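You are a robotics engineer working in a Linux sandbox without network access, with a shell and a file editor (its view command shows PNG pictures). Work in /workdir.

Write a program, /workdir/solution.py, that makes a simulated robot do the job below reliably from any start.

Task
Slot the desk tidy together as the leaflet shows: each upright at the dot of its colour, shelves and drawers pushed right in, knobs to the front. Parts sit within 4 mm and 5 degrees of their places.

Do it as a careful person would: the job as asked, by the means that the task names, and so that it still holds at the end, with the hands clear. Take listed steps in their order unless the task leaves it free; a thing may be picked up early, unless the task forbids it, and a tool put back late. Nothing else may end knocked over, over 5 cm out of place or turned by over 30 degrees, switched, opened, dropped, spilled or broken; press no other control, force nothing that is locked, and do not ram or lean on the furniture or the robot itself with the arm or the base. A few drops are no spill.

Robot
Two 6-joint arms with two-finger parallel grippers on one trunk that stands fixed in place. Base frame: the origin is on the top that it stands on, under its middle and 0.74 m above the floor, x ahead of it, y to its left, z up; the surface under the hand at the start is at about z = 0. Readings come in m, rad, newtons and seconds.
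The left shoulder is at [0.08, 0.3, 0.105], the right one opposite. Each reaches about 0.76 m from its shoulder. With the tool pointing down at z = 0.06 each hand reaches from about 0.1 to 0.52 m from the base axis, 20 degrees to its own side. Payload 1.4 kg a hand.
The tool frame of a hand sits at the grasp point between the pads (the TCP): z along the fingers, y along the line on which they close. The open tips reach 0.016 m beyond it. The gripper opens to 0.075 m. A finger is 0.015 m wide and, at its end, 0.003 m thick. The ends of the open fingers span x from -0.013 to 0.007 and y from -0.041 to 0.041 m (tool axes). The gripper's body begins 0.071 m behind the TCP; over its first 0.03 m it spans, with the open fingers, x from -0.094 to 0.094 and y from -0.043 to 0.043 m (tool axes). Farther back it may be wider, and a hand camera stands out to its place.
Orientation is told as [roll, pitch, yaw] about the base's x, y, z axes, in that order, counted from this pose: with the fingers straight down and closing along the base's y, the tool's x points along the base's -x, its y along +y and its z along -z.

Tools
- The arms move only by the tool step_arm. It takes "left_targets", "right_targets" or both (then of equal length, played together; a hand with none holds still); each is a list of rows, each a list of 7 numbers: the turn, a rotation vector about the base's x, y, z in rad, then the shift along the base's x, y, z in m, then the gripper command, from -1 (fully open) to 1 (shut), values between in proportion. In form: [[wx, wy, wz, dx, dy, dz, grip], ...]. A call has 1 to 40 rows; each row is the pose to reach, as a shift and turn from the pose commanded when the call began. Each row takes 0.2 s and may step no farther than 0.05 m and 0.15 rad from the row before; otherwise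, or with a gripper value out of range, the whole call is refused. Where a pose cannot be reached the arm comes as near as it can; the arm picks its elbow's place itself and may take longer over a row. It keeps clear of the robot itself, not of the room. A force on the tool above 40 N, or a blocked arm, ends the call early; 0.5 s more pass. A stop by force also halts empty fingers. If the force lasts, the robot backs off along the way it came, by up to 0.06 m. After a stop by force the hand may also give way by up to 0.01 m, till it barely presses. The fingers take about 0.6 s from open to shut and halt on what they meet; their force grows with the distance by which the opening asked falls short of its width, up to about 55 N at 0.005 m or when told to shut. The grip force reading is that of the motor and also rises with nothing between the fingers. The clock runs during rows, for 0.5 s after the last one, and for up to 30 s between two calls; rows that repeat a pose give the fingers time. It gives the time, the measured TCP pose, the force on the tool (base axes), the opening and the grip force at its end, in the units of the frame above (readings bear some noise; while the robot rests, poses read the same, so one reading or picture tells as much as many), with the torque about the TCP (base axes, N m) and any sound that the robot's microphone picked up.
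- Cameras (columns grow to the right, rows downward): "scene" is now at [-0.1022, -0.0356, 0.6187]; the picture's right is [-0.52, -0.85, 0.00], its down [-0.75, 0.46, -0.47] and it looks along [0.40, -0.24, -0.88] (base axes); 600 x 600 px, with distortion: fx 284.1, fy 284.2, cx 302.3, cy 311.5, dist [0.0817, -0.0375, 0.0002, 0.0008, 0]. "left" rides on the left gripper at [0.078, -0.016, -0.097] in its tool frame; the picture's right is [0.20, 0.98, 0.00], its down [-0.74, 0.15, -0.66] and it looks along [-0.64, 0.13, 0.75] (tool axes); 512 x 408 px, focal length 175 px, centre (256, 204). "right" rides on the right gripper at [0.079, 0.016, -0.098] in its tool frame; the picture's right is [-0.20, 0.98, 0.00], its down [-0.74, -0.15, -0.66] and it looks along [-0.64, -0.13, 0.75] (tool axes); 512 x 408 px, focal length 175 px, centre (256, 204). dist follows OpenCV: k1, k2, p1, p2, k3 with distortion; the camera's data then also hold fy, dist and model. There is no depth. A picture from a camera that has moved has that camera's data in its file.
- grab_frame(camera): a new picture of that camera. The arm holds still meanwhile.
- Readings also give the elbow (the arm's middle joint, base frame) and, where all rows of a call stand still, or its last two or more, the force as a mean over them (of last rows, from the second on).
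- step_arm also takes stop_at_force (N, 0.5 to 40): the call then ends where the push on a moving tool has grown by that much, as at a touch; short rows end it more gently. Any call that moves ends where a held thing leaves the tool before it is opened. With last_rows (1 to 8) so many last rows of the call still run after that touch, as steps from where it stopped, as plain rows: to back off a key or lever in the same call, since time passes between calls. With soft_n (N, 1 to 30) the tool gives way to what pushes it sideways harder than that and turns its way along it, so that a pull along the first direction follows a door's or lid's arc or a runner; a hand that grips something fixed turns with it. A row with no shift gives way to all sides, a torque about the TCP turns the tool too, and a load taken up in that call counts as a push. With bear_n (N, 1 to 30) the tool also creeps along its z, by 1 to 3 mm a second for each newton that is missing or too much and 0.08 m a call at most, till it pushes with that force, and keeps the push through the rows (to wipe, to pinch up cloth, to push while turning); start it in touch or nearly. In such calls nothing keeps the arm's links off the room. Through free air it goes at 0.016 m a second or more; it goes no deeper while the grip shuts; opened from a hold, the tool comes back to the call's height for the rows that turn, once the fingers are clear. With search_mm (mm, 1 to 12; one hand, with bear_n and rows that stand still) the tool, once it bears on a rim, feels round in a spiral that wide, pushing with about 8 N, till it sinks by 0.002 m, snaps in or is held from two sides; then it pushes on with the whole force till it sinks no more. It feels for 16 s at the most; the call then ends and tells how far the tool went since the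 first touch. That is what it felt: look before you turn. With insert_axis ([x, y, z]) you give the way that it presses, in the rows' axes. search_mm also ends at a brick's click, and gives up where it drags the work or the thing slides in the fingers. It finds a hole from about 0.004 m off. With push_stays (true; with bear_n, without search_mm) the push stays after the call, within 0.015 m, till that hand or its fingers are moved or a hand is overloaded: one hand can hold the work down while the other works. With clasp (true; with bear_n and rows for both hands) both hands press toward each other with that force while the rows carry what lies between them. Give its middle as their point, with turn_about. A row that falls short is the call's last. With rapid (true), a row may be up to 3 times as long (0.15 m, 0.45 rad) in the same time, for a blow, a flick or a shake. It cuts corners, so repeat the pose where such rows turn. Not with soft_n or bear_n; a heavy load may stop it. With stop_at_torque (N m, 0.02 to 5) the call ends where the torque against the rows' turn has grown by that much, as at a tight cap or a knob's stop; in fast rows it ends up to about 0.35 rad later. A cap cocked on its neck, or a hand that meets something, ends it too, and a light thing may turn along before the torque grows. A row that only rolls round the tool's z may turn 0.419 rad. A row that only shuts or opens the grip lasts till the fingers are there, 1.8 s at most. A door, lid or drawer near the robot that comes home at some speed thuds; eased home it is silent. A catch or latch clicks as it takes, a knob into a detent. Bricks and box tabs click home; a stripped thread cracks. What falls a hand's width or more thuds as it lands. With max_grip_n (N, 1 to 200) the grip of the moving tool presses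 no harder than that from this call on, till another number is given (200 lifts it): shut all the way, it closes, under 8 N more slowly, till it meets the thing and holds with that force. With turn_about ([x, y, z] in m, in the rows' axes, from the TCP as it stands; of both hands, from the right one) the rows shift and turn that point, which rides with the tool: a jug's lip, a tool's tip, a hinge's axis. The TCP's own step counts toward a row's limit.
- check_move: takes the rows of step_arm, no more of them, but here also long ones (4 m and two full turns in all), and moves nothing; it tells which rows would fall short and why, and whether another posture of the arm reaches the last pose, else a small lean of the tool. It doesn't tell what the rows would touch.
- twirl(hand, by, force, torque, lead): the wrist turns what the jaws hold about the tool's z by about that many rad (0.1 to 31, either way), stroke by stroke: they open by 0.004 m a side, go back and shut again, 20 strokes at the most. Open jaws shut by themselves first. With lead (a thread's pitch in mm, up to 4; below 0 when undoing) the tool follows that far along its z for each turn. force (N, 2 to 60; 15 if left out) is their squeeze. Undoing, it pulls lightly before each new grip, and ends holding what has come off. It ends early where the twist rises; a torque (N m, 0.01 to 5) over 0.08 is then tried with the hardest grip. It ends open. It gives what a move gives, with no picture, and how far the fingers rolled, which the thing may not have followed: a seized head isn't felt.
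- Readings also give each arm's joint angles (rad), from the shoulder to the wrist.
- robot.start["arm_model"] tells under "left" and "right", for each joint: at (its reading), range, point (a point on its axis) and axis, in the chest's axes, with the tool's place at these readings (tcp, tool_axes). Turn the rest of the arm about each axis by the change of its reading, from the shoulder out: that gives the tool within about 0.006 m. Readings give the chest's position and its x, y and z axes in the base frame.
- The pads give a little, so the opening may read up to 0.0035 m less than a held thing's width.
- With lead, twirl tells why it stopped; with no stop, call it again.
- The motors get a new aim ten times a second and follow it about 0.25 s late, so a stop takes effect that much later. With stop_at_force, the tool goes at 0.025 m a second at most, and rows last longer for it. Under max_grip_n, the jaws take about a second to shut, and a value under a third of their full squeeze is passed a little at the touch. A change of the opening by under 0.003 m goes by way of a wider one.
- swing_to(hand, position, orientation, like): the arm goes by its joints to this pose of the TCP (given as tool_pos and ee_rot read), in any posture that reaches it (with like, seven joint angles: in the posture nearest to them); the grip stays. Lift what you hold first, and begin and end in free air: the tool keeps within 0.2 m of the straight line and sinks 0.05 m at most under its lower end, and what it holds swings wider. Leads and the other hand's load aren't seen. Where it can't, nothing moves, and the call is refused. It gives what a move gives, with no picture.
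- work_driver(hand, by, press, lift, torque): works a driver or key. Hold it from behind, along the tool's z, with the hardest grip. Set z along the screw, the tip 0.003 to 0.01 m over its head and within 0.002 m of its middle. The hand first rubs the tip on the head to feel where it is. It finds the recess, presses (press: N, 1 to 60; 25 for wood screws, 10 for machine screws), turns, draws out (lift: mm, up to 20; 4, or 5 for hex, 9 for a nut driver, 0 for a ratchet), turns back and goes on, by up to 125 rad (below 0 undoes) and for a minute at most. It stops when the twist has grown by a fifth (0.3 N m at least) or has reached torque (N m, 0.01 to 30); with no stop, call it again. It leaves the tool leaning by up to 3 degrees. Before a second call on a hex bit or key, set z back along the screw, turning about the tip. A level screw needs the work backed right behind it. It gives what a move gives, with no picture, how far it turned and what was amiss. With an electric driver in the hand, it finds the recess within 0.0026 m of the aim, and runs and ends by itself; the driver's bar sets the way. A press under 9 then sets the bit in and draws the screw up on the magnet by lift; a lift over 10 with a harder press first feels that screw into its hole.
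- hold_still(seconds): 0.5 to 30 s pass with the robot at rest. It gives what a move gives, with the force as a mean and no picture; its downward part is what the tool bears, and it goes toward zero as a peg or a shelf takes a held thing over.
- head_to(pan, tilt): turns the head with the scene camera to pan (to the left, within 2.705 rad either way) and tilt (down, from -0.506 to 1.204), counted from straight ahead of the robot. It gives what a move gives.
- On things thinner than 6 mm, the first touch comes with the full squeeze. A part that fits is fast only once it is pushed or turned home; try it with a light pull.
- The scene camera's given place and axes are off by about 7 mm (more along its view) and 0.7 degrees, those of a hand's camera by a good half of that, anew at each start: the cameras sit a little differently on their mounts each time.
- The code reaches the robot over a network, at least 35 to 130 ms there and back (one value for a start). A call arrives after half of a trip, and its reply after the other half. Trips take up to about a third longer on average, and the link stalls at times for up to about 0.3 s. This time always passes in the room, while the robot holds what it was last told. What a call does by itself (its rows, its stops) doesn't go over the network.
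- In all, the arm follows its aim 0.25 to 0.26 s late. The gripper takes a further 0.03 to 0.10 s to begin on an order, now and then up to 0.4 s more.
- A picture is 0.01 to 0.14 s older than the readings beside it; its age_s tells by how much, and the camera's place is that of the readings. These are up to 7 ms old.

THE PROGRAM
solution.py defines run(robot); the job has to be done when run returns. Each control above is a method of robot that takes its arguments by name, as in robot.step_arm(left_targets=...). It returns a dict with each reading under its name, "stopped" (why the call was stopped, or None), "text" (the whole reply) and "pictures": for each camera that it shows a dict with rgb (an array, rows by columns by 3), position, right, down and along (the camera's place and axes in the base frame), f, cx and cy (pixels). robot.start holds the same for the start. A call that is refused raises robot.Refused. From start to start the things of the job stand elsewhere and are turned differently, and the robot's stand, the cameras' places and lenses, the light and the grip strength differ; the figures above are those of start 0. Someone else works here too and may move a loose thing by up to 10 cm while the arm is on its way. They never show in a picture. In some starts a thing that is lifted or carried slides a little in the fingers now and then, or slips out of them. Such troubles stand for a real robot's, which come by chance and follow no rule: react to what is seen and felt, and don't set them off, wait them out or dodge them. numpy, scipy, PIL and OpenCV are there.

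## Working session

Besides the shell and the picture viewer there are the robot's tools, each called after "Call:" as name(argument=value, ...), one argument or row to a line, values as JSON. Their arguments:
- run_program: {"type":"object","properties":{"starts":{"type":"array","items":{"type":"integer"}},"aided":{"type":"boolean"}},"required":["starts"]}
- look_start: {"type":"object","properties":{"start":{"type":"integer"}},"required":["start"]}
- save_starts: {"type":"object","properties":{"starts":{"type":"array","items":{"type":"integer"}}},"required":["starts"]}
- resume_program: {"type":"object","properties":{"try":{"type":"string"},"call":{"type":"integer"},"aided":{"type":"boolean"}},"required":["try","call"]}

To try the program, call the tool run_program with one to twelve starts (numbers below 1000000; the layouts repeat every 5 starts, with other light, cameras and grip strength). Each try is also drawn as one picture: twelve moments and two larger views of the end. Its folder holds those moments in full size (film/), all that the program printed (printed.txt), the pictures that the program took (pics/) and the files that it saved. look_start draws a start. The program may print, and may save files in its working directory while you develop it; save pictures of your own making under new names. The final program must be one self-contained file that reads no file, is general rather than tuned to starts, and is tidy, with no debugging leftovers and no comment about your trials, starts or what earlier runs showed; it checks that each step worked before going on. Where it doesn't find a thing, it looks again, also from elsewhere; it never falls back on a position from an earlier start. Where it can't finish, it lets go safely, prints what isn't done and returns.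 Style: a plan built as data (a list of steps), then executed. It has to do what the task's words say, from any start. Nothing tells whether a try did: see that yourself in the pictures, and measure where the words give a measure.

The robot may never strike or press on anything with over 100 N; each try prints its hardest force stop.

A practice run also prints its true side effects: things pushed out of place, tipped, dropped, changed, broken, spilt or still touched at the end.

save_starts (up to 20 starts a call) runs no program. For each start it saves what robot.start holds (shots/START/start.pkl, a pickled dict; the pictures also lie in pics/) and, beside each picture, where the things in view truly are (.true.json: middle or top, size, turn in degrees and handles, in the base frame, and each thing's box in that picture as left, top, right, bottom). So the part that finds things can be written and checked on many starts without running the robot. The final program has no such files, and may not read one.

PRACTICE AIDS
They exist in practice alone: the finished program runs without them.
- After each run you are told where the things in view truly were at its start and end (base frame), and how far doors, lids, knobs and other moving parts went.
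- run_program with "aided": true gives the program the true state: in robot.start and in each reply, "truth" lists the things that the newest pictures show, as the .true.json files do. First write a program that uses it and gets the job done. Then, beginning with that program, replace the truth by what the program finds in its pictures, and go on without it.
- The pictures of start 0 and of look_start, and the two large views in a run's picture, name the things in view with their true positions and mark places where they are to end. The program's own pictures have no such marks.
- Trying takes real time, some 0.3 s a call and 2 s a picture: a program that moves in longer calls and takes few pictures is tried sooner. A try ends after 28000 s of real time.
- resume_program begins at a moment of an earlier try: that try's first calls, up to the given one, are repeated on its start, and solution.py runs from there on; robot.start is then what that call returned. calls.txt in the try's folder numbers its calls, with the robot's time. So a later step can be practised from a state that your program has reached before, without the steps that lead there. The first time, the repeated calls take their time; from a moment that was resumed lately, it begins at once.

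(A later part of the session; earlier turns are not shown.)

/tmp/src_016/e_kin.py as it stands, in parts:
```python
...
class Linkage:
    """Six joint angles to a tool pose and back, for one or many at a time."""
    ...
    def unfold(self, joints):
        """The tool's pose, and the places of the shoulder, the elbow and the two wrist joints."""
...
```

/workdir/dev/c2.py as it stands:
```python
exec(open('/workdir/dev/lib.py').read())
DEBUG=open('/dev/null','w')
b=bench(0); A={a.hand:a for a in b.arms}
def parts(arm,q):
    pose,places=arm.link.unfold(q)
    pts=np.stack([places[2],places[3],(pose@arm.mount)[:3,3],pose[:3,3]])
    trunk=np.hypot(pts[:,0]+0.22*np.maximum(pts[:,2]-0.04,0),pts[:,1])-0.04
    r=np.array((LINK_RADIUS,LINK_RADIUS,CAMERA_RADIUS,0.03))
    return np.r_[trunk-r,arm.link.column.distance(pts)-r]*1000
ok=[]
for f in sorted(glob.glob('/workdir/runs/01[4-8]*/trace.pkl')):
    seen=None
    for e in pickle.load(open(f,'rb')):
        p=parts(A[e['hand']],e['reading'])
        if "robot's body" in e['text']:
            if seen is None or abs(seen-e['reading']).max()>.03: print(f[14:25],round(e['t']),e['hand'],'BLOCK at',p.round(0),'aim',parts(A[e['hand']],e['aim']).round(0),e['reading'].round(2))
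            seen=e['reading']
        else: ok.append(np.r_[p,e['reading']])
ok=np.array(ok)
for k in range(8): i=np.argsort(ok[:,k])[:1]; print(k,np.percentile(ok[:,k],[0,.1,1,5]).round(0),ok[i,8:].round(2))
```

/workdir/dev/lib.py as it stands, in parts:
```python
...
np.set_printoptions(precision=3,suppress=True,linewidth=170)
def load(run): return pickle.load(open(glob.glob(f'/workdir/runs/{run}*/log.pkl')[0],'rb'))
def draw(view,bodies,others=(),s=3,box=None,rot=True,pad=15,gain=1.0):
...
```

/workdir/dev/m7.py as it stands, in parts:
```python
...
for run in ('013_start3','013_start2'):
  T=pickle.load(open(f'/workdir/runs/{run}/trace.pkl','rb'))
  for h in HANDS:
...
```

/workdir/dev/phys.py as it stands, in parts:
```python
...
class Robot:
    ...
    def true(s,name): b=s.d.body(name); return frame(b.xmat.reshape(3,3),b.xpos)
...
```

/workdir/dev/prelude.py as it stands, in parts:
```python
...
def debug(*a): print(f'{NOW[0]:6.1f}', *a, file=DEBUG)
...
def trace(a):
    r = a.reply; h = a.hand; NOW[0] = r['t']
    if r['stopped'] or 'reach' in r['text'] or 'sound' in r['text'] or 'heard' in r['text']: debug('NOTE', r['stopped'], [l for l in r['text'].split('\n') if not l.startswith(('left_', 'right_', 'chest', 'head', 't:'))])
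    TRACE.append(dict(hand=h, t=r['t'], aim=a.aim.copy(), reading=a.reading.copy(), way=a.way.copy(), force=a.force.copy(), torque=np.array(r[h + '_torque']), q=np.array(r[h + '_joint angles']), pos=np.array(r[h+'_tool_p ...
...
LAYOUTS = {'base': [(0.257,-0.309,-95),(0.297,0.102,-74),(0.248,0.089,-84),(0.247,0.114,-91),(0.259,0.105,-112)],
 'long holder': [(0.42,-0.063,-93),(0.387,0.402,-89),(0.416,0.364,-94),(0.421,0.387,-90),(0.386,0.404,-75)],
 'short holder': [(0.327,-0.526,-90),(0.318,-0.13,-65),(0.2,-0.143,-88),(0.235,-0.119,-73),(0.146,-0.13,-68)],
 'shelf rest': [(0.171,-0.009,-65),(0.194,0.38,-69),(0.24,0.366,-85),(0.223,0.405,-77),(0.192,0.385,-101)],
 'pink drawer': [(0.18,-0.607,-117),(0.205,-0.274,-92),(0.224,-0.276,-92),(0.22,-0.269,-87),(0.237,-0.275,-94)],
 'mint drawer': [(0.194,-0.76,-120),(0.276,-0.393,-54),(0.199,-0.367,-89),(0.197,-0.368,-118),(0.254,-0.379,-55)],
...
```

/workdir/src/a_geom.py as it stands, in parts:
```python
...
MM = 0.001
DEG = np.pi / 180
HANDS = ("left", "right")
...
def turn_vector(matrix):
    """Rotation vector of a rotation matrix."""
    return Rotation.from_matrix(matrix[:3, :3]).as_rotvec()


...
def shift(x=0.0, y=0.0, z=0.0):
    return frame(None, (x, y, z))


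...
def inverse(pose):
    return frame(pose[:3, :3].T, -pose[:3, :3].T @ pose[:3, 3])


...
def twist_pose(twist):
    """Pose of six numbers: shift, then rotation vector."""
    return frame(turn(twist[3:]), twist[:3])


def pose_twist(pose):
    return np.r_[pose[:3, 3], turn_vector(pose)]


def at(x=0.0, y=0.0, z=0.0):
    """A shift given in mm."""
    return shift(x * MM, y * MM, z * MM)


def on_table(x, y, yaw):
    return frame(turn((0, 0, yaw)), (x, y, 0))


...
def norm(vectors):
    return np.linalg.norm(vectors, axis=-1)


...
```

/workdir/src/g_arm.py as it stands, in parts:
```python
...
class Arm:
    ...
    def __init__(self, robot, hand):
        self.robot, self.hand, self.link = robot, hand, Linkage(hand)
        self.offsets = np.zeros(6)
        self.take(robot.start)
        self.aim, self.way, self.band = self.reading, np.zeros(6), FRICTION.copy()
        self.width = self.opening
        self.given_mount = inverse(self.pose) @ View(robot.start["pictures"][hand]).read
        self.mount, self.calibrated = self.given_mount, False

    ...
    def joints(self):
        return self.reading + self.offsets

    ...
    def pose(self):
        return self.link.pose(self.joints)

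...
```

```bash
cd /workdir; grep -vE "settle|candidate|  held|hold |push |stopover" runs/018_start11/debug.txt | awk '$1<232' | grep -vE "find head (shelf|long|pink|mint|purple)" | awk '($1<40 && !/learn|offsets/) || $1>165' | sed 's/\[ */[/g; s/ *\]/]/g; s/  */ /g' | cut -c1-170 | grep -vE "learn (shelf|long|pink|mint|purple)" | awk '!(/offsets/ && NF>19 && /head/)' | head -110; for r in 11 12 13 14; do for h in left right; do echo $r $h $(grep -A2 "find $h" runs/018_start$r/debug.txt | grep offsets | tail -1 | sed 's/place.*//'); done; done
```

```text
 0.0 STEP 0 find the parts 
 0.0 fingers left 0.94 [2.31 -4.35 2.8 0.13 0.13 0.09]
 3.7 fingers right 0.87 [3.18 2.7 2.1 0. 0.03 -0.14]
 7.2 travel left 0.025 2 0.55 [-0.4 -1. 1.9 0.67 1.57 0.]
 13.0 travel right 0.025 2 0.56 [-0.4 -1. 1.9 0.67 1.57 0.]
 18.8 locate base 0.94 [293.58 104.97 -6.72 0.01 0.43 -73.96]
 18.8 PLACED base [293.58 104.97 -6.72 0.01 0.43 -73.96] 
 18.8 find head base 0.94 298 [-3.22 -0.94 -7.2 -0.28 0.22 -0.05]
 18.8 locate long holder 0.81 [387.55 401.5 4.11 0.21 -0.51 -89.5]
 18.8 PLACED long holder [387.55 401.5 4.11 0.21 -0.51 -89.5] 
 18.8 locate short holder 0.55 [317.02 -131.2 3.09 -0. 0.17 -65.09]
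 18.8 PLACED short holder [317.02 -131.2 3.09 -0. 0.17 -65.09] 
 18.8 find head short holder 0.54 552 [-0.45 -0.21 1.67 0.06 -0.03 -0.04]
 18.8 locate shelf rest 0.87 [194.46 380.14 0.29 0.19 -0.01 -68.99]
 18.8 PLACED shelf rest [194.46 380.14 0.29 0.19 -0.01 -68.99] 
 18.8 locate pink drawer 0.89 [210.02 -275.87 1.57 -0.16 -0.69 -92.15]
 18.8 PLACED pink drawer [210.02 -275.87 1.57 -0.16 -0.69 -92.15] 
 18.8 locate mint drawer 0.84 [280.25 -391.37 1.8 -0.27 -0.81 -53.23]
 18.8 PLACED mint drawer [280.25 -391.37 1.8 -0.27 -0.81 -53.23] 
 18.8 locate purple drawer 0.78 [422.85 -306. 0.37 0.13 -0.48 -102.51]
 18.8 PLACED purple drawer [422.85 -306. 0.37 0.13 -0.48 -102.51] 
 18.8 travel right 0.025 2 0.55 [0.58 -0.24 1.72 1.14 1.57 -0.]
 28.7 find right short holder 0.13 1304 [12.11 11.78 -5.93 -0.39 1.42 -4.05]
 28.7 locate short holder 0.11 [403.27 -124.53 -2.53 -0.28 1.48 -155.46]
 28.7 travel right 0.025 2 0.54 [-0.4 -1. 1.9 0.67 1.57 0.]
 35.7 travel left 0.025 2 1.05 [1.03 0.61 0.7 1.31 1.57 -0.]
 167.7 find right short holder 0.14 1244 [11.72 -12.1 0.3 -1. 0.28 -4.17]
 167.7 locate short holder 0.22 [331.84 -97.18 5.46 1.12 0.03 -69.01]
 167.7 travel right 0.025 2 0.17 [0.74 -0.09 1.57 1.31 1.97 0.81]
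 172.1 find right short holder 0.1 1113 [2.19 5.66 3.22 1.61 1.55 -2.56]
 172.1 locate short holder 0.1 [364.45 -115.91 -1.53 -0.4 0.16 -162.44]
 172.1 travel right 0.025 2 0.3 [0.38 -0.09 1.57 1.31 1.17 -0.81]
 178.6 find right short holder 0.25 1103 [-16.81 11.36 13.05 3.13 1.72 -0.28]
 178.6 locate short holder 0.63 [329.89 -111.56 12.23 4.15 -0.84 -71.04]
 178.6 PLACED short holder [329.89 -111.56 12.23 4.15 -0.84 -71.04] [326.54 -133.32 0. 0. 0. -65.6]
 178.6 learn short holder 0 2.6
 178.6 find right short holder 0.63 1082 [-11.31 21.43 12.3 3.75 1.71 0.82]
 178.6 learn short holder 0 10.4
 178.6 offsets [-0. 0.74 0.74 3.81 2.81 0.6] place [312.17 -129.6 -71.99] seen [7.26 -11.65 -3.24 -1.65 -1.06 -0.53]
 178.6 travel right 0.025 2 0.3 [0.77 -0.28 1.84 1.01 1.85 0.38]
 184.2 find right short holder 0.47 1221 [-7.91 0.26 2.1 2.03 1.49 -0.55]
 184.2 locate short holder 0.19 [333.91 -142.45 0.82 2.18 -0.11 -164.46]
 184.2 learn short holder 0 11.0
 184.2 offsets [-0.01 0.53 0.79 5.25 1.74 -2.57] place [303.47 -130.3 -68.94] seen [0.04 -2.58 -0.09 0.46 0.05 -0.42]
 187.3 find right short holder 0.46 1278 [-1.02 -3.44 -0.11 0.55 0.35 -0.49]
 187.3 locate short holder 0.3 [275.57 -149.25 3.49 0.68 0.2 -29.52]
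 187.3 learn short holder 0 5.0
 187.3 offsets [0.07 0.42 0.82 5.53 1.45 -3.27] place [300.61 -130.46 -68.24] seen [0.39 -2.9 -0.4 0.26 0.06 -0.39]
 187.3 refit red upright 0.58 219 [-0.08 -0.27 0.02 0.34 -0. 0.04]
 187.3 refit red upright 0.58 218 [-0.09 -0.09 0.11 0.54 -0.01 0.03]
 194.5 gripped red upright [-3.06 0.51 -2.61 0.03 -0.41 0.29] 0.0083
 197.2 travel right 0.025 4 0.67 [1.27 0.32 1.52 0.55 1.81 0.42]
 206.0 find right base 0.32 734 [-16.04 -6.99 -3.48 -0.26 0.18 -2.45]
 206.0 locate base 0.44 [292.05 131.27 -1.15 1.13 0.55 -47.78]
 206.0 TROUBLE the base is not under the hand
 206.0 travel right 0.025 3 0.92 [-0.4 -1. 1.9 0.67 1.57 0.]
 216.8 find head base 0.85 357 [0.28 -0.09 1.4 0.06 -0.09 0.01]
 216.8 learn base 0 3.0
 216.8 offsets [0.22 -11.53 -2.51 0.26 0.47 0.22] place [324.49 138.65 -44.62] seen [0. 0. 0. 0. 0. 0.]
 216.8 offsets [0.21 -11.53 -2.51 0.26 0.47 0.22] place [207.12 379.1 -69.58] seen [0. 0. 0. 0. 0. 0.]
 216.8 offsets [0.16 -11.53 -2.5 0.26 0.47 0.22] place [399.29 400.06 -89.71] seen [0. 0. 0. 0. 0. 0.]
 216.8 find head short holder 0.41 496 [10.67 14.88 0.32 0.06 0.02 0.33]
 216.8 locate short holder 0.65 [325.42 -132.7 1.5 0.01 0.18 -65.64]
 216.8 PLACED short holder [325.42 -132.7 1.5 0.01 0.18 -65.64] [300.61 -130.46 0. 0. 0. -68.24]
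 216.8 learn short holder 0 0.7
 216.8 find head short holder 0.66 497 [-0.91 -0.32 0.7 0.04 -0.01 -0.01]
 216.8 learn short holder 0 0.3
 216.8 offsets [0.16 -11.53 -2.49 0.26 0.47 0.22] place [326.25 -133.3 -65.65] seen [0. 0. 0. 0. 0. 0.]
 216.8 offsets [0.17 -11.54 -2.48 0.26 0.47 0.22] place [217.44 -276.1 -92.61] seen [0. 0. 0. 0. 0. 0.]
 216.8 offsets [0.18 -11.54 -2.47 0.25 0.47 0.22] place [286.95 -392.69 -53.65] seen [0. 0. 0. 0. 0. 0.]
 216.8 offsets [0.18 -11.54 -2.47 0.25 0.47 0.22] place [429.98 -308.54 -102.99] seen [0. 0. 0. 0. 0. 0.]
 216.8 travel right 0.025 3 0.9 [1.27 0.32 1.52 0.55 1.81 0.42]
 228.1 find right base 0.32 725 [-16.74 -6.15 -3.26 -0.19 0.3 -2.03]
 228.1 locate base 0.83 [298.37 137.9 -1.32 0.79 0.58 -47.72]
 228.1 PLACED base [298.37 137.9 -1.32 0.79 0.58 -47.72] [324.49 138.69 0. 0. 0. -44.62]
 228.1 learn base 0 0.9
 228.1 find right base 0.83 721 [-3.91 3.15 -1.28 0.43 0.84 -0.28]
 228.1 learn base 0 5.5
 228.1 offsets [0.05 -0.14 1.11 6.25 1.04 -4.52] place [298.17 132.95 -46.71] seen [-0.18 -0.14 0.02 0.01 0.01 0.15]
 228.1 travel right 0.025 3 0.08 [1.36 0.24 1.66 0.43 1.94 0.5]
11 left 1692.7 offsets [ 2.55 0.1 -0.45 -2.27 -2.66 -4.59]
11 right 1847.8 offsets [-3.02 0.36 0.78 5.38 -0.17 -6.06]
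12 left 1958.3 offsets [ 1.21 0.38 -0.16 -0.34 -0. -2.75]
12 right 1937.7 offsets [-0.73 0.34 -0.03 2.55 1.25 -1.74]
13 left 1974.2 offsets [ 0.92 0.64 -0.4 0.33 0.93 0.08]
13 right 1896.8 offsets [-0.82 0.38 0.35 1.18 -0.78 -0.61]
14 left 1519.9 offsets [ 0.13 0.59 0.24 0.88 0.41 -1.81]
14 right 1673.0 offsets [ 0.66 -0.1 0.24 0.4 1.03 -1.14]
```

```bash
cd /workdir; cat src/i_survey.py; python3 - <<'EOF'
import pickle,numpy as np
for e in pickle.load(open('runs/018_start20/trace.pkl','rb')):
    if 157<e['t']<165: print(round(e['t'],1),e['aim'].round(3),e['reading'].round(3),e['pos'], repr(e['text'][:100]))
EOF
grep NOTE runs/018_start20/debug.txt | tail -1 | cut -c1-900
```

```text
# ---------------------------------------------------------------- the first look round

def clear_the_view(bench):
    for arm in bench.arms:
        arm.find_fingers(View(bench.robot.start["pictures"][arm.hand]))
        arm.glide(arm.link.eased(shift(z=0.09) @ arm.pose), 0.015)
        arm.glide(arm.link.eased(shift(z=0.03) @ arm.pose, 0.3), 0.02)
    bench.stand_back()


def views_of_the_table(bench):
    """Pictures from the head: as it stands, with each arm swung aside, and turned; then from the hands."""
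    head, (pan, tilt) = bench.head, bench.robot.start["head pan, tilt"]
    yield head, head.look()
    for arm in sorted(bench.arms, key=lambda arm: -arm.link.side * pan):
        bench.travel(arm, PARKED + (1.2, 0, 0, 0, 0, 0))
        yield head, head.look()
        bench.park(arm)
    for swing in (0.6, -0.6, 0):
        bench.robot.head_to(pan=pan + swing, tilt=tilt)
        yield head, head.look()
    for y in (0, 0.3, 0.6, -0.3, -0.6):
        for arm, pose in islice(bench.viewpoints(np.array([0.3, y, 0.14]), 0.2), 1):
            bench.reach(arm, pose)
            yield arm, arm.look()


def sort_uprights(bench, view):
    """Reads the colour on top of each upright in the holder; tells whether all four are plain."""
    uprights = [bench.things[colour + " upright"] for colour in SLOT_X]
    seats, mark = [upright.seat for upright in uprights], grid((-1.5, 0, 1.5), (5, 9, 13), [148]) * MM
    votes = np.array([view.likeness_at(apply(upright.pose, mark), view.blind).mean(0) for upright in uprights])
    votes = votes[:, [PAINT_INDEX[colour] for colour in SLOT_X]]
    order = max(permutations(range(4)), key=lambda order: votes[order, range(4)].sum())
    debug("colours", order, votes[order, range(4)], votes.sum())
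    for upright, place in zip(uprights, order):
        upright.seat = seats[place]
    return np.sort(votes[order, range(4)])[1] > 0.15


def survey(bench, step):
    clear_the_view(bench)
    roots = [bench.things[name] for name in STANDING]
    for eye, view in views_of_the_table(bench):
        for root in roots:
            if root.place is None:
                bench.find(eye, view, root)
        missing = [root.name for root in roots if root.place is None]
        if not missing:
            break
    else:
        raise Trouble("not found: " + ", ".join(missing))
    bench.inspect(bench.things["short holder"], partial(sort_uprights, bench))
    bench.inspect(bench.base)


157.7 [-0.036 -0.487  2.429  0.85   1.616  0.085] [-0.044 -0.486  2.406  0.839  1.602  0.073] [ 0.2561 -0.3106  0.0717] 't: 157.7\nleft_tool_pos: [0.2359, 0.3796, 0.4007]\nleft_ee_rot: [1.248, -1.541, -0.812]\nleft_contact_f'
159.1 [-0.034 -0.466  2.527  0.705  1.616  0.089] [-0.042 -0.487  2.454  0.789  1.604  0.074] [ 0.255  -0.3104  0.06  ] 't: 159.1\nleft_tool_pos: [0.2359, 0.3796, 0.4007]\nleft_ee_rot: [1.252, -1.541, -0.813]\nleft_contact_f'
160.2 [-0.034 -0.466  2.535  0.695  1.605  0.089] [-0.041 -0.487  2.455  0.786  1.604  0.075] [ 0.2555 -0.3104  0.06  ] 't: 160.2\nleft_tool_pos: [0.2359, 0.3796, 0.4007]\nleft_ee_rot: [1.253, -1.541, -0.815]\nleft_contact_f'
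160.9 [-0.034 -0.466  2.535  0.695  1.605  0.089] [-0.041 -0.488  2.455  0.786  1.604  0.075] [ 0.2554 -0.3104  0.0599] 't: 160.9\nleft_tool_pos: [0.2359, 0.3796, 0.4007]\nleft_ee_rot: [1.253, -1.541, -0.817]\nleft_contact_f'
161.7 [-0.034 -0.466  2.535  0.695  1.605  0.089] [-0.041 -0.488  2.456  0.786  1.604  0.075] [ 0.2553 -0.3104  0.0598] 't: 161.7\nleft_tool_pos: [0.2359, 0.3796, 0.4007]\nleft_ee_rot: [1.255, -1.541, -0.818]\nleft_contact_f'
162.5 [-0.034 -0.466  2.535  0.695  1.605  0.089] [-0.041 -0.488  2.456  0.786  1.605  0.075] [ 0.2553 -0.3103  0.0598] 't: 162.5\nleft_tool_pos: [0.2359, 0.3796, 0.4007]\nleft_ee_rot: [1.256, -1.541, -0.818]\nleft_contact_f'
163.3 [-0.04  -0.44   2.597  0.609  1.605  0.089] [-0.041 -0.488  2.456  0.786  1.605  0.075] [ 0.2552 -0.3103  0.0597] 't: 163.3\nleft_tool_pos: [0.2359, 0.3796, 0.4007]\nleft_ee_rot: [1.258, -1.541, -0.821]\nleft_contact_f'
164.9 [-0.041 -0.488  2.456  0.786  1.605  0.075] [-0.041 -0.483  2.458  0.781  1.606  0.075] [ 0.2556 -0.3106  0.0585] 't: 164.9\nleft_tool_pos: [0.2359, 0.3796, 0.4007]\nleft_ee_rot: [1.26, -1.541, -0.824]\nleft_contact_fo'
 163.3 NOTE None ["right hand out of reach, approached as far as the arm can: row 1 (row 1: the arm would meet the robot's body; short by 0.01 m and 0.017 rad)", "right joints allow a turn about the tool's z of: [2.094, 0.0]"]
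```

```bash
cd /workdir/dev; cat > c3.py <<'EOF'
exec(open('/workdir/dev/c2.py').read().split('ok=[]')[0])
a=A['right']
for q in ([-0.041,-0.488,2.456,0.786,1.605,0.075],[-0.034,-0.466,2.527,0.705,1.616,0.089],[-0.04,-0.44,2.597,0.609,1.605,0.089],[-0.044,-0.486,2.406,0.839,1.602,0.073]):
    print(parts(a,np.array(q)).round(0), a.link.unfold(np.array(q))[1].round(3).tolist(), a.link.pose(np.array(q))[:3,3])
Q=[]
for f in sorted(glob.glob('/workdir/runs/01[4-8]*/trace.pkl')):
    if '018_start20' in f: continue
    for e in pickle.load(open(f,'rb')): Q.append(np.r_[e['reading'],parts(A[e['hand']],e['reading'])])
Q=np.array(Q)
# distance of wrist points from the upper arm's line
def seg(p,a,b):
    t=np.clip(((p-a)*(b-a)).sum(-1)/((b-a)**2).sum(-1),0,1); return norm(p-a-t[:,None]*(b-a))
def ds(q):
    P,pl=a.link.unfold(q); mid=(P@at(x=-44,z=-100))[:,:3,3]
    return np.c_[seg(pl[:,3],pl[:,0],pl[:,1]),seg(mid,pl[:,0],pl[:,1]),norm(pl[:,3]-pl[:,0]),norm(mid-pl[:,0])]*1000
print('blocked',ds(np.array([[-0.041,-0.488,2.456,0.786,1.605,0.075],[-0.034,-0.466,2.527,0.705,1.616,0.089]])).round(0))
D=ds(Q[:,:6])
for k in range(4):
    for i in np.argsort(D[:,k])[[0,10,50]]: print(k,D[i].round(0),Q[i].round(2))
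EOF
python3 c3.py; grep -n "def gripper_lumps" -A22 ../src/*.py | cut -c1-200
```

```text
[318. 327. 264. 335. 114.  73.  12. 110.] [[0.08, -0.301, 0.105], [-0.044, -0.296, 0.338], [0.205, -0.306, 0.299], [0.233, -0.307, 0.23]] [ 0.26 -0.31  0.06]
[315. 323. 260. 330.  93.  73.  10. 108.] [[0.08, -0.301, 0.105], [-0.039, -0.297, 0.341], [0.206, -0.305, 0.278], [0.233, -0.306, 0.21]] [ 0.25 -0.31  0.04]
[312. 320. 257. 329.  73.  72.  10. 107.] [[0.08, -0.301, 0.105], [-0.032, -0.296, 0.344], [0.205, -0.306, 0.258], [0.232, -0.307, 0.189]] [ 0.25 -0.31  0.02]
[321. 331. 267. 337. 126.  75.  13. 111.] [[0.08, -0.301, 0.105], [-0.043, -0.295, 0.338], [0.207, -0.306, 0.311], [0.235, -0.308, 0.242]] [ 0.26 -0.31  0.07]
blocked [[194. 189. 198. 189.]
 [184. 182. 185. 182.]]
0 [155. 138. 157. 138.] [ -1.02  -0.35   2.54   1.05   0.96  -1.83 395.19 381.03 413.56 369.01  73.63  32.68  89.17  44.3 ]
0 [170. 150. 174. 150.] [ -1.07  -0.29   2.48   1.06   1.17  -1.88 412.47 398.5  444.65 393.46  79.88  50.48 123.07  48.7 ]
0 [182. 156. 193. 157.] [ -1.07  -0.33   2.36   1.24   1.17  -1.88 415.97 400.03 441.96 389.18 114.23  49.06 119.29  43.6 ]
1 [155. 138. 157. 138.] [ -1.02  -0.35   2.54   1.05   0.96  -1.83 395.19 381.03 413.56 369.01  73.63  32.68  89.17  44.3 ]
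1 [171. 150. 179. 150.] [ -1.02  -0.41   2.42   1.23   0.96  -1.83 396.86 383.37 416.18 372.39 112.08  38.41  89.7   46.2 ]
1 [172. 168. 173. 168.] [  0.5   -0.43   2.55   0.78   1.99   1.32 246.72 240.8  171.87 267.87  83.11  46.58  83.51 102.5 ]
2 [155. 138. 157. 138.] [ -1.02  -0.35   2.54   1.05   0.96  -1.83 395.19 381.03 413.56 369.01  73.63  32.68  89.17  44.3 ]
2 [172. 168. 173. 168.] [  0.5   -0.44   2.55   0.78   1.99   1.33 246.51 240.81 172.38 268.04  84.26  45.9   83.91 103.2 ]
2 [185. 196. 186. 196.] [  1.44  -0.64   2.58   0.51   2.51   0.8  142.38 101.42  89.04 170.91  98.69  58.9  102.38 113.3 ]
3 [155. 138. 157. 138.] [ -1.02  -0.35   2.54   1.05   0.96  -1.83 395.19 381.03 413.56 369.01  73.63  32.68  89.17  44.3 ]
3 [171. 150. 179. 150.] [ -1.02  -0.41   2.42   1.23   0.96  -1.83 396.86 383.37 416.18 372.39 112.08  38.41  89.7   46.2 ]
3 [189. 167. 201. 168.] [  1.33  -0.33   2.34   1.19   1.95   1.75 117.78 107.17  27.68 114.1  118.95  71.9  145.37  80.  ]
../src/c_parts.py:83:def gripper_lumps(opening):
../src/c_parts.py-84-    """Corners of convex lumps that together cover the fingers and the gripper's body."""
../src/c_parts.py-85-    cuts = [(-6, 0, 3, 16), (-30, 1, 7.6, -12), (-66, 3, 25, -50), (-90, 4, 25.5, -68)]
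../src/c_parts.py-86-    lumps = []
../src/c_parts.py-87-    for side in (-1, 1):
../src/c_parts.py-88-        rings = [[(x, side * (y + opening / MM / 2), z) for x in (6, back) for y in (inner, outer)]
../src/c_parts.py-89-                 for back, inner, outer, z in cuts]
../src/c_parts.py-90-        lumps += [lower + upper for lower, upper in zip(rings, rings[1:])]
../src/c_parts.py-91-    lumps.append([(x, y, z) for x in (6, -94) for y in (-48, 48) for z in (-63, -100)])
../src/c_parts.py-92-    lumps.append([(x, y, z) for x in (-14, -74) for y in (-30, 30) for z in (-100, -165)])
../src/c_parts.py-93-    return np.array(lumps) * MM
```

```bash
cd /workdir/dev; cat > c4.py <<'EOF'
exec(open('/workdir/dev/lib.py').read())
from scipy.optimize import least_squares
DEBUG=open('/dev/null','w')
def data(run,lay):
    d=f'/workdir/runs/{run}'; log=pickle.load(open(d+'/log.pkl','rb')); st=pickle.load(open(d+'/state2.pkl','rb'))
    out={0:[],1:[]}
    for e in log:
        if e['tag']!='find' or e['dist'].any() or e['quality']<.5: continue
        n=e['bodies'][0][0]
        seen=inverse(e['pose'])@e['motion']@e['bodies'][0][1]
        # which hand: the one whose joints reproduce a sensible pose
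        out_t=e['t']
        yield n,e['t'],e['read'],seen,st
for run in sys.argv[1:]:
    lay=int(run.split('start')[1])%5; tr=pickle.load(open(f'/workdir/runs/{run}/trace.pkl','rb')); T={round(e['t'],1):e['hand'] for e in tr}
    rows={'left':[],'right':[]}
    for n,t,read,seen,st in data(run,lay):
        if round(t,1) in T and n!='base' and not ('drawer' in n): rows[T[round(t,1)]].append((n,t,read,seen))
    for h,A in zip(HANDS,st['arms']):
        L=Linkage(h); R=rows[h]
        if len(R)<3: continue
        def res(x,model):
            out=[]
            for n,t,read,seen in R:
                tool=read@inverse(A['given_mount'])
                if model=='joint': P=L.pose(L.joints(tool)+x*DEG)
                else: P=tool@twist_pose(x*np.repeat((MM,DEG),3))
                v=LAYOUTS[n][lay]; e=pose_twist(inverse(on_table(v[0],v[1],v[2]*DEG))@P@A['mount']@seen)
                out.append(np.r_[e[:3]/MM,e[3:]/DEG*2])
            return np.r_[np.ravel(out),x*0.1]
        for m in ('joint','tool'):
            s=least_squares(res,np.zeros(6),args=(m,),loss='soft_l1',f_scale=2); r=res(s.x,m)[:-6].reshape(-1,6)
            print(run,h,len(R),m,s.x.round(1),'rms',np.sqrt((r**2).mean(0)).round(1))
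EOF
python3 c4.py 018_start11 018_start12 018_start13 018_start14 016_start0 016_start2 016_start3 016_start4 016_start6 016_start7 016_start8 016_start9
```

```text
018_start11 left 20 joint [-1.7 -1.3  1.  -1.7 -2.4 -5.5] rms [3.6 1.8 2.5 1.3 0.6 0.6]
018_start11 left 20 tool [-1.1  8.  -0.8  0.2 -2.7  3.5] rms [5.  2.2 3.1 4.2 3.2 1.2]
018_start11 right 7 joint [-2.1  4.4 -2.8  4.9 -0.9 -8.2] rms [3.8 2.  1.  0.7 0.8 0.9]
018_start11 right 7 tool [  6.7 -17.    8.1   0.4   6.2  -6.8] rms [12.7  8.4  2.   2.2  5.   0.6]
018_start12 left 20 joint [-0.2 -0.1 -0.1  0.2 -0.5 -3.1] rms [1.4 1.1 0.4 0.7 0.6 0.7]
018_start12 left 20 tool [ 0.1  1.6 -1.   0.3 -0.4  3. ] rms [1.3 0.9 0.4 0.7 0.6 0.7]
018_start12 right 9 joint [-0.8  0.3  0.4  1.4  1.6 -2.7] rms [1.2 2.3 0.8 0.8 0.6 0.5]
018_start12 right 9 tool [ -1.2 -12.    3.3   2.3   0.3  -3.2] rms [2.7 8.5 1.9 2.7 0.7 1.4]
018_start13 left 20 joint [-0.  -0.  -0.   0.1 -0.2 -0.2] rms [1.9 1.1 0.9 0.4 1.2 0.8]
018_start13 left 20 tool [ 0.1 -1.1 -0.7  0.1 -0.1  0.3] rms [1.4 1.1 0.9 0.4 1.3 0.8]
018_start13 right 9 joint [-0.7  0.2  0.5  0.5 -0.8 -1.5] rms [1.1 0.6 0.6 0.3 0.4 0.4]
018_start13 right 9 tool [ 4.5 -3.7  2.7  0.   1.3 -1.5] rms [2.4 1.2 0.7 0.5 1.  0.5]
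018_start14 left 20 joint [ 0.5  0.5 -0.5  0.7 -0.3 -1. ] rms [3.3 1.7 1.1 0.7 1.  0.7]
018_start14 left 20 tool [-2.6 -0.4  0.   0.8 -0.1  1.3] rms [2.9 1.7 2.  0.7 0.9 0.7]
018_start14 right 9 joint [-0.2 -0.1  0.9 -0.4  1.  -1.8] rms [0.9 0.5 0.6 0.8 0.8 0.3]
018_start14 right 9 tool [ 0.7 -3.5  3.4  1.2 -0.8 -1.9] rms [1.8 1.7 0.6 0.8 0.6 0.6]
016_start0 right 15 joint [-0.8  0.2 -0.1  0.5 -2.  -3.6] rms [2.2 1.3 0.6 0.6 1.1 0.6]
016_start0 right 15 tool [ 0.4  0.4  0.4 -1.4 -0.5 -2.9] rms [2.2 2.8 0.9 0.7 0.4 1.1]
016_start2 right 8 joint [-1.3  0.8  0.   1.5  1.1 -2.8] rms [0.9 0.9 0.6 0.2 0.4 0.2]
016_start2 right 8 tool [ -1.5 -11.2   3.5   2.8   0.3  -2.9] rms [1.4 4.  0.8 1.2 0.6 1.2]
016_start3 left 20 joint [-0.   0.  -0.1  0.3 -0.2 -0.3] rms [1.9 0.7 0.6 0.3 1.  0.8]
016_start3 left 20 tool [ 0.  -1.2 -0.6  0.2  0.1  0.4] rms [1.3 0.9 0.6 0.4 1.1 0.8]
016_start3 right 9 joint [-0.7  0.2  0.5  0.5 -0.6 -1.2] rms [0.8 0.8 0.6 0.3 0.5 0.4]
016_start3 right 9 tool [ 4.5 -3.7  2.6  0.3  1.2 -1.1] rms [2.4 1.1 0.7 0.5 1.  0.5]
016_start4 left 20 joint [ 0.6  0.4 -0.3  0.4 -0.2 -0.5] rms [3.1 1.8 0.9 0.6 0.9 0.5]
016_start4 left 20 tool [-2.9 -1.1  0.8  0.5 -0.   1. ] rms [3.  1.6 1.8 0.8 1.1 0.6]
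016_start4 right 9 joint [-0.2  0.2  0.7  0.   1.1 -1.3] rms [0.6 0.5 0.7 0.8 0.8 0.4]
016_start4 right 9 tool [ 1.1 -4.2  3.3  1.5 -0.5 -1.6] rms [1.5 2.3 0.9 0.9 0.7 0.8]
016_start7 left 6 joint [-0.1 -0.8  1.  -0.8 -0.4 -2.7] rms [2.1 0.6 0.2 0.2 0.4 0.3]
016_start7 left 6 tool [-1.2  1.2 -0.6 -0.6 -0.2  2.8] rms [2.1 0.7 0.4 0.3 0.4 0.2]
016_start7 right 9 joint [-0.9  0.6  0.1  1.6  1.4 -2.5] rms [1.1 1.3 0.8 0.3 0.4 0.3]
016_start7 right 9 tool [  0.1 -11.6   2.7   2.8   0.3  -2.9] rms [2.3 7.6 1.6 2.3 0.6 1.2]
016_start8 left 6 joint [-0.1  0.3 -0.6  0.3 -0.2  0. ] rms [1.  0.9 0.5 0.3 0.4 0.3]
016_start8 left 6 tool [ 0.   1.  -0.5  0.  -0.2 -0.1] rms [1.  1.1 0.3 0.4 0.3 0.3]
016_start8 right 9 joint [-0.6  0.1  0.6  0.4 -0.6 -1.4] rms [1.  0.9 0.8 0.3 0.4 0.6]
016_start8 right 9 tool [ 4.2 -4.1  2.6  0.   1.1 -1.4] rms [2.2 1.4 0.8 0.5 1.  0.6]
016_start9 left 6 joint [ 0.3  0.7 -0.9  0.9 -0.3 -1.3] rms [0.7 0.8 0.6 0.3 0.4 0.3]
016_start9 left 6 tool [-2.3  1.3  1.3  0.8 -0.3  1.2] rms [0.6 1.  0.6 0.3 0.3 0.4]
016_start9 right 8 joint [-0.1  0.3  0.5 -0.1  0.9 -1.6] rms [0.8 0.6 0.7 0.6 0.6 0.3]
016_start9 right 8 tool [ 0.4 -3.5  3.1  1.2 -0.3 -1.9] rms [1.7 2.1 0.8 0.8 0.7 0.6]
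```

```bash
cd /workdir/dev; cat > c4.py <<'EOF'
exec(open('/workdir/dev/lib.py').read())
import re
from scipy.optimize import least_squares
DEBUG=open('/dev/null','w')
END={'018_start11':(.312,.149,-48),'018_start12':(.324,.093,-73),'018_start13':(.313,.138,-67)}
for run in sys.argv[1:]:
    d=f'/workdir/runs/{run}'; lay=int(run.split('start')[1])%5; tr=pickle.load(open(d+'/trace.pkl','rb')); T={round(e['t'],1):e['hand'] for e in tr}
    log=pickle.load(open(d+'/log.pkl','rb')); st=pickle.load(open(d+'/state2.pkl','rb')); txt=open(d+'/debug.txt').read()
    first={}
    for t,n in re.findall(r'([\d.]+) gripped ([a-z ]+) \[',txt): first.setdefault(n,float(t))
    last=max(float(t) for t in re.findall(r'([\d.]+) (?:pushed|gripped)',txt))
    rows={'left':[],'right':[]}
    for e in log:
        if e['tag']!='find' or e['dist'].any() or e['quality']<.45 or round(e['t'],1) not in T: continue
        n=e['bodies'][0][0]; v=LAYOUTS[n][lay]
        if e['t']>first.get(n,1e9):
            if n=='base' and e['t']>last and run in END: v=END[run]
            else: continue
        rows[T[round(e['t'],1)]].append((n,e['t'],e['read'],inverse(e['pose'])@e['motion']@e['bodies'][0][1],on_table(v[0],v[1],v[2]*DEG)@shift(y=0.006*('drawer' in n))))
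    for h,A in zip(HANDS,st['arms']):
        L=Linkage(h); R=rows[h]
        if len(R)<3: continue
        def res(x,model):
            out=[]
            for n,t,read,seen,truth in R:
                tool=read@inverse(A['given_mount'])
                P=L.pose(L.joints(tool)+x[:6]*DEG)
                if model=='both': P=P@twist_pose(x[6:]*np.repeat((MM,DEG),3))
                e=(P@A['mount']@seen); out.append(np.r_[(e-truth)[:3,3]/MM,turn_vector(e@inverse(truth))/DEG*2])
            return np.r_[np.ravel(out),x[:6]*0.2,x[6:]*.3]
        for m in ('joint','both'):
            s=least_squares(res,np.zeros(12),args=(m,),loss='soft_l1',f_scale=2); r=res(s.x,m)[:-12].reshape(-1,6)
            tools=np.array([r_[2]@inverse(A['given_mount']) for r_ in R]); dp=norm((L.pose(L.joints(tools)+s.x[:6]*DEG)-tools)[:,:3,3])/MM
            print(run,h,len(R),m,s.x[:6 if m=='joint' else 12].round(1),'rms',np.sqrt((r**2).mean(0)).round(1),'tcp err',dp.min().round(),dp.max().round())
            if '-v' in FLAGS and m=='joint':
                for k,x in zip(R,r): print('    ',k[0],round(k[1]),L.joints(k[2]@inverse(A['given_mount'])).round(2),x.round(1))
EOF
sed -i 's/^END=/FLAGS=[a for a in sys.argv if a[0]=="-"]; sys.argv=[a for a in sys.argv if a[0]!="-"]\nEND=/' c4.py; python3 c4.py 018_start11 -v | cut -c1-170 | awk 'NR%2==1 || /joint|both/'; python3 c4.py 018_start12 018_start13 018_start14
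```

```text
018_start11 left 24 joint [-1.  -1.2  1.  -1.9 -2.2 -5. ] rms [4.3 4.3 2.5 0.6 1.3 0.6] tcp err 3.0 10.0
     base 53 [ 0.68 -0.02  1.86  1.09  1.59  0.05] [ 8.1  9.2 -0.5  0.3 -0.   0.8]
     base 64 [0.58 0.32 1.78 1.09 1.61 0.94] [5.9 7.4 1.4 0.7 0.9 0.6]
     long holder 97 [-0.26  0.4   1.24  1.51  1.41 -1.76] [ 2.6  2.   0.7 -0.2  0.9 -0.2]
     long holder 672 [-0.31  0.35  1.51  1.41  1.36 -1.81] [ 2.9  0.3  0.8 -0.3  1.  -0.6]
     long holder 762 [-0.34  0.23  1.64  1.43  1.36 -1.84] [ 2.1  1.1 -0.2 -0.6  1.1 -0.2]
     shelf rest 881 [-1.1  -0.45  2.48  0.96  1.43 -0.65] [ 5.5 -3.4 -4.  -0.5  1.2  0.1]
     shelf rest 1143 [-0.45 -0.04  2.2   1.03  1.63 -0.02] [ 2.   0.5 -0.7  0.4  1.6 -0.1]
     shelf rest 1162 [-0.78  0.05  2.12  1.01  1.62 -0.34] [ 2.6 -2.6  0.2 -0.6  1.5 -0.5]
     shelf rest 1169 [-1.11 -0.46  2.49  0.96  1.43 -0.65] [ 5.2 -3.5 -4.1 -0.8  0.8  1.5]
     shelf rest 1294 [-0.14  0.25  2.    1.24  1.56  0.29] [ 1.3  0.8  2.7  0.   1.6 -0.8]
     shelf rest 1314 [-0.72  0.3   1.91  1.24  1.71 -0.26] [ 1.6 -4.   2.9 -0.1  1.4 -0.4]
     shelf rest 1321 [-0.97 -0.3   2.4   1.01  1.57 -0.53] [ 5.6 -5.3 -3.6  0.3  1.6 -0.1]
018_start11 left 24 both [ 0.2 -0.7 -1.9  0.5 -1.1 -3.7  6.9  2.1  9.2  1.1 -1.  -0. ] rms [2.8 2.3 2.1 1.1 2.4 0.8] tcp err 11.0 16.0
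018_start11 right 19 joint [-1.5  4.6 -3.1  4.9 -0.5 -8. ] rms [6.4 8.9 2.6 1.5 0.9 0.7] tcp err 5.0 24.0
     short holder 184 [ 0.75 -0.28  1.82  0.95  1.77  0.36] [-1.1  3.6  2.8 -2.2 -0.4 -0.3]
     short holder 304 [ 0.36 -0.1   1.62  1.06  1.55  0.03] [-0.  -4.  -2.  -0.9 -0.8 -1. ]
     short holder 310 [ 0.43 -0.22  1.83  0.99  1.58  0.11] [-0.5 -1.9  1.1 -1.6 -0.6 -0.5]
     short holder 418 [ 0.87 -0.1   1.6   1.12  1.76  0.5 ] [-2.3  7.5 -0.1 -1.3 -0.2 -0.2]
     short holder 585 [ 0.55 -0.21  1.67  1.03  1.57  0.1 ] [ 0.4  1.   1.6 -1.1 -1.6  0.5]
     short holder 590 [ 0.59 -0.22  1.83  0.98  1.65  0.25] [-0.9  0.7  1.2 -1.5 -0.7  0.2]
     pink drawer 1503 [ 0.1  -0.01  2.19  1.19  1.53  0.24] [-9.1 -0.4 -0.1  1.9  0.5 -0.2]
     mint drawer 1713 [-0.93 -0.29  2.34  0.98  0.95 -1.45] [-15.1 -22.3   5.1  -1.7  -1.3  -1. ]
     purple drawer 1848 [ 0.04 -0.1   2.18  0.52  1.69  0.34] [-6.4 -8.7 -0.8 -1.3 -0.1  0.9]
018_start11 right 19 both [-0.3  1.8 -3.1  7.7 -0.4 -7.5 -9.6 -6.1 16.7  0.1  0.1  0.6] rms [5.5 6.1 3.5 0.8 0.6 0.6] tcp err 13.0 24.0
018_start12 left 26 joint [-0.  -0.1 -0.1  0.1 -0.3 -2.9] rms [1.1 1.3 0.6 0.6 0.8 0.7] tcp err 2.0 3.0
018_start12 left 26 both [-0.1  0.1  0.5 -0.6 -0.3 -2.1 -0.3  0.  -3.3  0.1 -0.3  0.9] rms [0.7 1.  0.6 0.6 0.6 0.7] tcp err 3.0 4.0
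018_start12 right 19 joint [-0.7  1.  -0.5  1.8  1.3 -2.7] rms [4.4 3.7 1.5 0.6 0.8 0.7] tcp err 9.0 13.0
018_start12 right 19 both [-0.6  0.6 -1.1  3.3  0.9 -1.  -4.   1.1  5.2  0.  -0.5 -1.3] rms [3.7 2.2 2.  0.6 0.7 0.6] tcp err 10.0 13.0
018_start13 left 30 joint [-0.   0.  -0.1  0.3  0.1 -0.1] rms [1.4 1.9 0.8 1.3 1.  1. ] tcp err 1.0 1.0
018_start13 left 30 both [-0.1  0.2  0.8 -0.6 -0.1 -0.  -1.3 -0.2 -4.7 -0.4 -0.2  0.2] rms [1.1 1.6 0.7 1.3 0.9 1. ] tcp err 4.0 5.0
018_start13 right 15 joint [-0.9  0.5 -0.   0.8 -1.  -1.5] rms [2.9 1.4 1.6 0.6 0.4 0.5] tcp err 3.0 7.0
018_start13 right 15 both [-0.9  0.9 -0.5  1.3 -1.5 -1.2 -0.1 -0.3  0.7  0.4 -0.7 -0.3] rms [2.5 1.5 1.6 0.8 0.2 0.6] tcp err 3.0 6.0
018_start14 left 23 joint [ 0.3  0.6 -0.5  0.7 -0.3 -1.2] rms [2.2 3.9 1.2 1.2 0.7 0.8] tcp err 1.0 3.0
018_start14 left 23 both [ 0.1  0.2  1.6 -0.7 -0.2 -2.  -4.7  1.9 -6.9 -0.1 -0.2 -0.5] rms [1.8 2.4 1.5 1.  0.8 0.9] tcp err 7.0 9.0
018_start14 right 16 joint [-0.6 -0.5  0.9 -0.3  0.8 -1.9] rms [12.5 20.5  1.   0.9  1.1  0.4] tcp err 6.0 9.0
018_start14 right 16 both [-1.2 -0.7  3.  -1.6  0.8 -0.4 -2.1  2.6 -8.5 -0.3 -0.7 -2.1] rms [11.1 19.1  1.   0.8  0.7  0.5] tcp err 13.0 17.0
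```

```bash
cd /workdir/dev; cat > c5.py <<'EOF'
src=open('/workdir/dev/c4.py').read()
exec(src[:src.index("        def res(")]+'''
        for n,t,read,seen,truth in R[::1 if h=='right' else 2]:
            tool=read@inverse(A['given_mount']); true=truth@inverse(seen)@inverse(A['mount']); q=L.joints(tool)
            print(h[0],f'{n:13s}{t:5.0f}',q.round(2),'dp',((true-tool)[:3,3]/MM).round(0),'rot',(turn_vector(true@inverse(tool))/DEG).round(1),'dq',((L.joints(true)-q)/DEG).round(1))
''')
EOF
python3 c5.py 018_start11 | sed 's/  */ /g; s/\[ /[/g'
```

```text
l short holder 46 [1.02 0.62 0.66 1.33 1.55 -0. ] dp [-3. -7. 2.] rot [-1.5 -2.2 -4.4] dq [0.7 -2.4 4.4 -4.3 -1. -3.7]
l base 62 [0.58 0.27 1.73 1.17 1.61 0.93] dp [-5. -7. 1.] rot [-3.4 -0.9 -4.2] dq [0.7 -1.9 2.2 -3. -2.3 -3.6]
l long holder 95 [-0.25 0.35 1.21 1.52 1.42 -1.73] dp [3. -1. 3.] rot [-0.8 -3.6 -3.9] dq [-0.7 -2.8 3.3 -3.1 -2.1 -4.5]
l long holder 671 [-0.32 0.36 1.39 1.52 1.36 -1.82] dp [4. 1. 1.] rot [-1.1 -4.6 -3.2] dq [-1.2 -2.8 3.2 -3.3 -2.1 -4.7]
l long holder 760 [-0.33 0.24 1.52 1.52 1.36 -1.83] dp [4. 1. 1.] rot [-1.1 -4.7 -3.1] dq [-1.3 -2.8 2.9 -3.1 -2.1 -4.8]
l shelf rest 879 [-1.09 -0.46 2.38 1.08 1.43 -0.65] dp [-3. 9. 2.] rot [2.3 -2.9 -4.2] dq [-4. -1.6 0.4 -0.9 -2.9 -7.9]
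l shelf rest 1142 [-0.45 -0.08 2.11 1.16 1.6 -0.02] dp [1. 3. -0.] rot [-1.2 -3.7 -3.8] dq [-1.6 -2.4 1.6 -2. -2.6 -5.5]
l shelf rest 1154 [-0.78 0.04 2.11 1.03 1.62 -0.34] dp [-1. 6. 0.] rot [-0. -3.7 -3.8] dq [-2.1 -2.2 1.5 -2.1 -2.6 -6. ]
l shelf rest 1167 [-1.1 -0.47 2.38 1.08 1.43 -0.65] dp [-1. 10. 2.] rot [2.3 -2.8 -4.8] dq [-3.4 -1.1 0.1 -1. -2.9 -7.9]
l shelf rest 1292 [-0.14 0.2 1.86 1.34 1.56 0.29] dp [1. 1. -3.] rot [-3. -3.5 -2.9] dq [-1.1 -2.1 2.1 -2.9 -2.5 -4.7]
l shelf rest 1306 [-0.71 0.28 1.91 1.25 1.71 -0.27] dp [-2. 7. -4.] rot [-0.9 -4.6 -2.9] dq [-2.2 -2.3 2.1 -3.3 -2.3 -6. ]
l shelf rest 1319 [-0.99 -0.34 2.31 1.14 1.56 -0.56] dp [-3. 10. 0.] rot [0.7 -3.5 -4.2] dq [-4.2 -1.2 0.3 -1.2 -3.1 -8.2]
r short holder 179 [0.36 -0.11 1.59 1.29 1.16 -0.82] dp [3. -9. -10.] rot [-3. 2.9 6.1] dq [-1.4 4.7 -3.3 5.8 -0.5 -8.4]
r short holder 184 [0.75 -0.28 1.82 0.95 1.77 0.36] dp [6. -20. -16.] rot [-7.3 3.4 5.5] dq [-3.7 3.2 -1.2 3.7 -2.5 -9.5]
r short holder 187 [0.78 -0.35 1.99 0.79 1.79 0.4 ] dp [7. -20. -17.] rot [-7.8 3.1 5.3] dq [-4.1 3.4 -1.1 3.5 -3. -9.8]
r short holder 304 [0.36 -0.1 1.62 1.06 1.55 0.03] dp [4. -10. -13.] rot [-4.9 5.1 6.3] dq [-1.4 5.5 -4.3 5.5 -1.2 -8.2]
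r short holder 307 [0.43 -0.21 1.71 1.09 1.58 0.11] dp [3. -14. -13.] rot [-5. 4.8 6.1] dq [-2.4 4.7 -2.7 4.5 -1.7 -8.7]
r short holder 310 [0.43 -0.22 1.83 0.99 1.58 0.11] dp [3. -14. -13.] rot [-4.9 4.9 6.1] dq [-2.3 4.8 -2.8 4.4 -1.7 -8.6]
r short holder 415 [0.77 -0.02 1.54 1.1 1.73 0.42] dp [6. -21. -13.] rot [-6.8 3.6 5.9] dq [-2.9 3.5 -2.4 4.9 -1.6 -9.1]
r short holder 418 [0.87 -0.1 1.6 1.12 1.76 0.5 ] dp [8. -23. -13.] rot [-7.4 2.9 5.9] dq [-3.5 3. -1.5 4.3 -1.8 -9.8]
r short holder 421 [0.87 -0.11 1.73 1.01 1.76 0.51] dp [7. -23. -13.] rot [-7.4 3. 6. ] dq [-3.4 3.1 -1.6 4.3 -1.7 -9.7]
r short holder 585 [0.55 -0.21 1.67 1.03 1.57 0.1 ] dp [7. -15. -16.] rot [-6.2 4.2 5.2] dq [-2.9 5. -3.1 5. -1.8 -8.5]
r short holder 588 [0.59 -0.19 1.71 1.08 1.63 0.23] dp [5. -17. -12.] rot [-5.9 4.2 5.6] dq [-2.9 4.4 -2.9 4.7 -1.6 -8.8]
r short holder 590 [0.59 -0.22 1.83 0.98 1.65 0.25] dp [4. -16. -13.] rot [-5.9 4.4 5.7] dq [-2.8 4.5 -2.6 4.5 -1.7 -8.7]
r pink drawer 1501 [0.08 0.02 2.09 1.29 1.55 0.22] dp [4. -7. 7.] rot [1.4 6.1 6.1] dq [-0.5 6.2 -5.3 5.3 0.3 -6.9]
r pink drawer 1503 [0.1 -0.01 2.19 1.19 1.53 0.24] dp [3. -8. 6.] rot [1.2 6.1 6.1] dq [-0.7 6.3 -5.1 5.1 0.2 -7.1]
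r mint drawer 1711 [-0.91 -0.31 2.24 1.07 0.98 -1.42] dp [13. 19. -7.] rot [1.7 2.5 5.4] dq [6.6 2.7 -0.7 0.1 0.9 1.3]
r mint drawer 1713 [-0.93 -0.29 2.34 0.98 0.95 -1.45] dp [12. 19. -7.] rot [2.4 1.7 5.6] dq [5.6 3.1 -0.7 0.4 -0.2 0.1]
r purple drawer 1846 [0.02 -0.11 2.07 0.64 1.7 0.34] dp [-1. -3. -13.] rot [-2.7 7.3 5.4] dq [0.1 6.2 -4.8 5.3 -0.2 -6. ]
r purple drawer 1848 [0.04 -0.1 2.18 0.52 1.69 0.34] dp [-2. -5. -13.] rot [-2.8 7.3 5.4] dq [-0.2 6.1 -4.8 5.4 -0.4 -6.1]
r base 2467 [1.12 0.05 1.38 1.11 1.77 0.44] dp [12. -25. -14.] rot [-8.2 0.7 6.1] dq [-3.4 1.8 -0.9 4.9 -2.3 -9.9]
```

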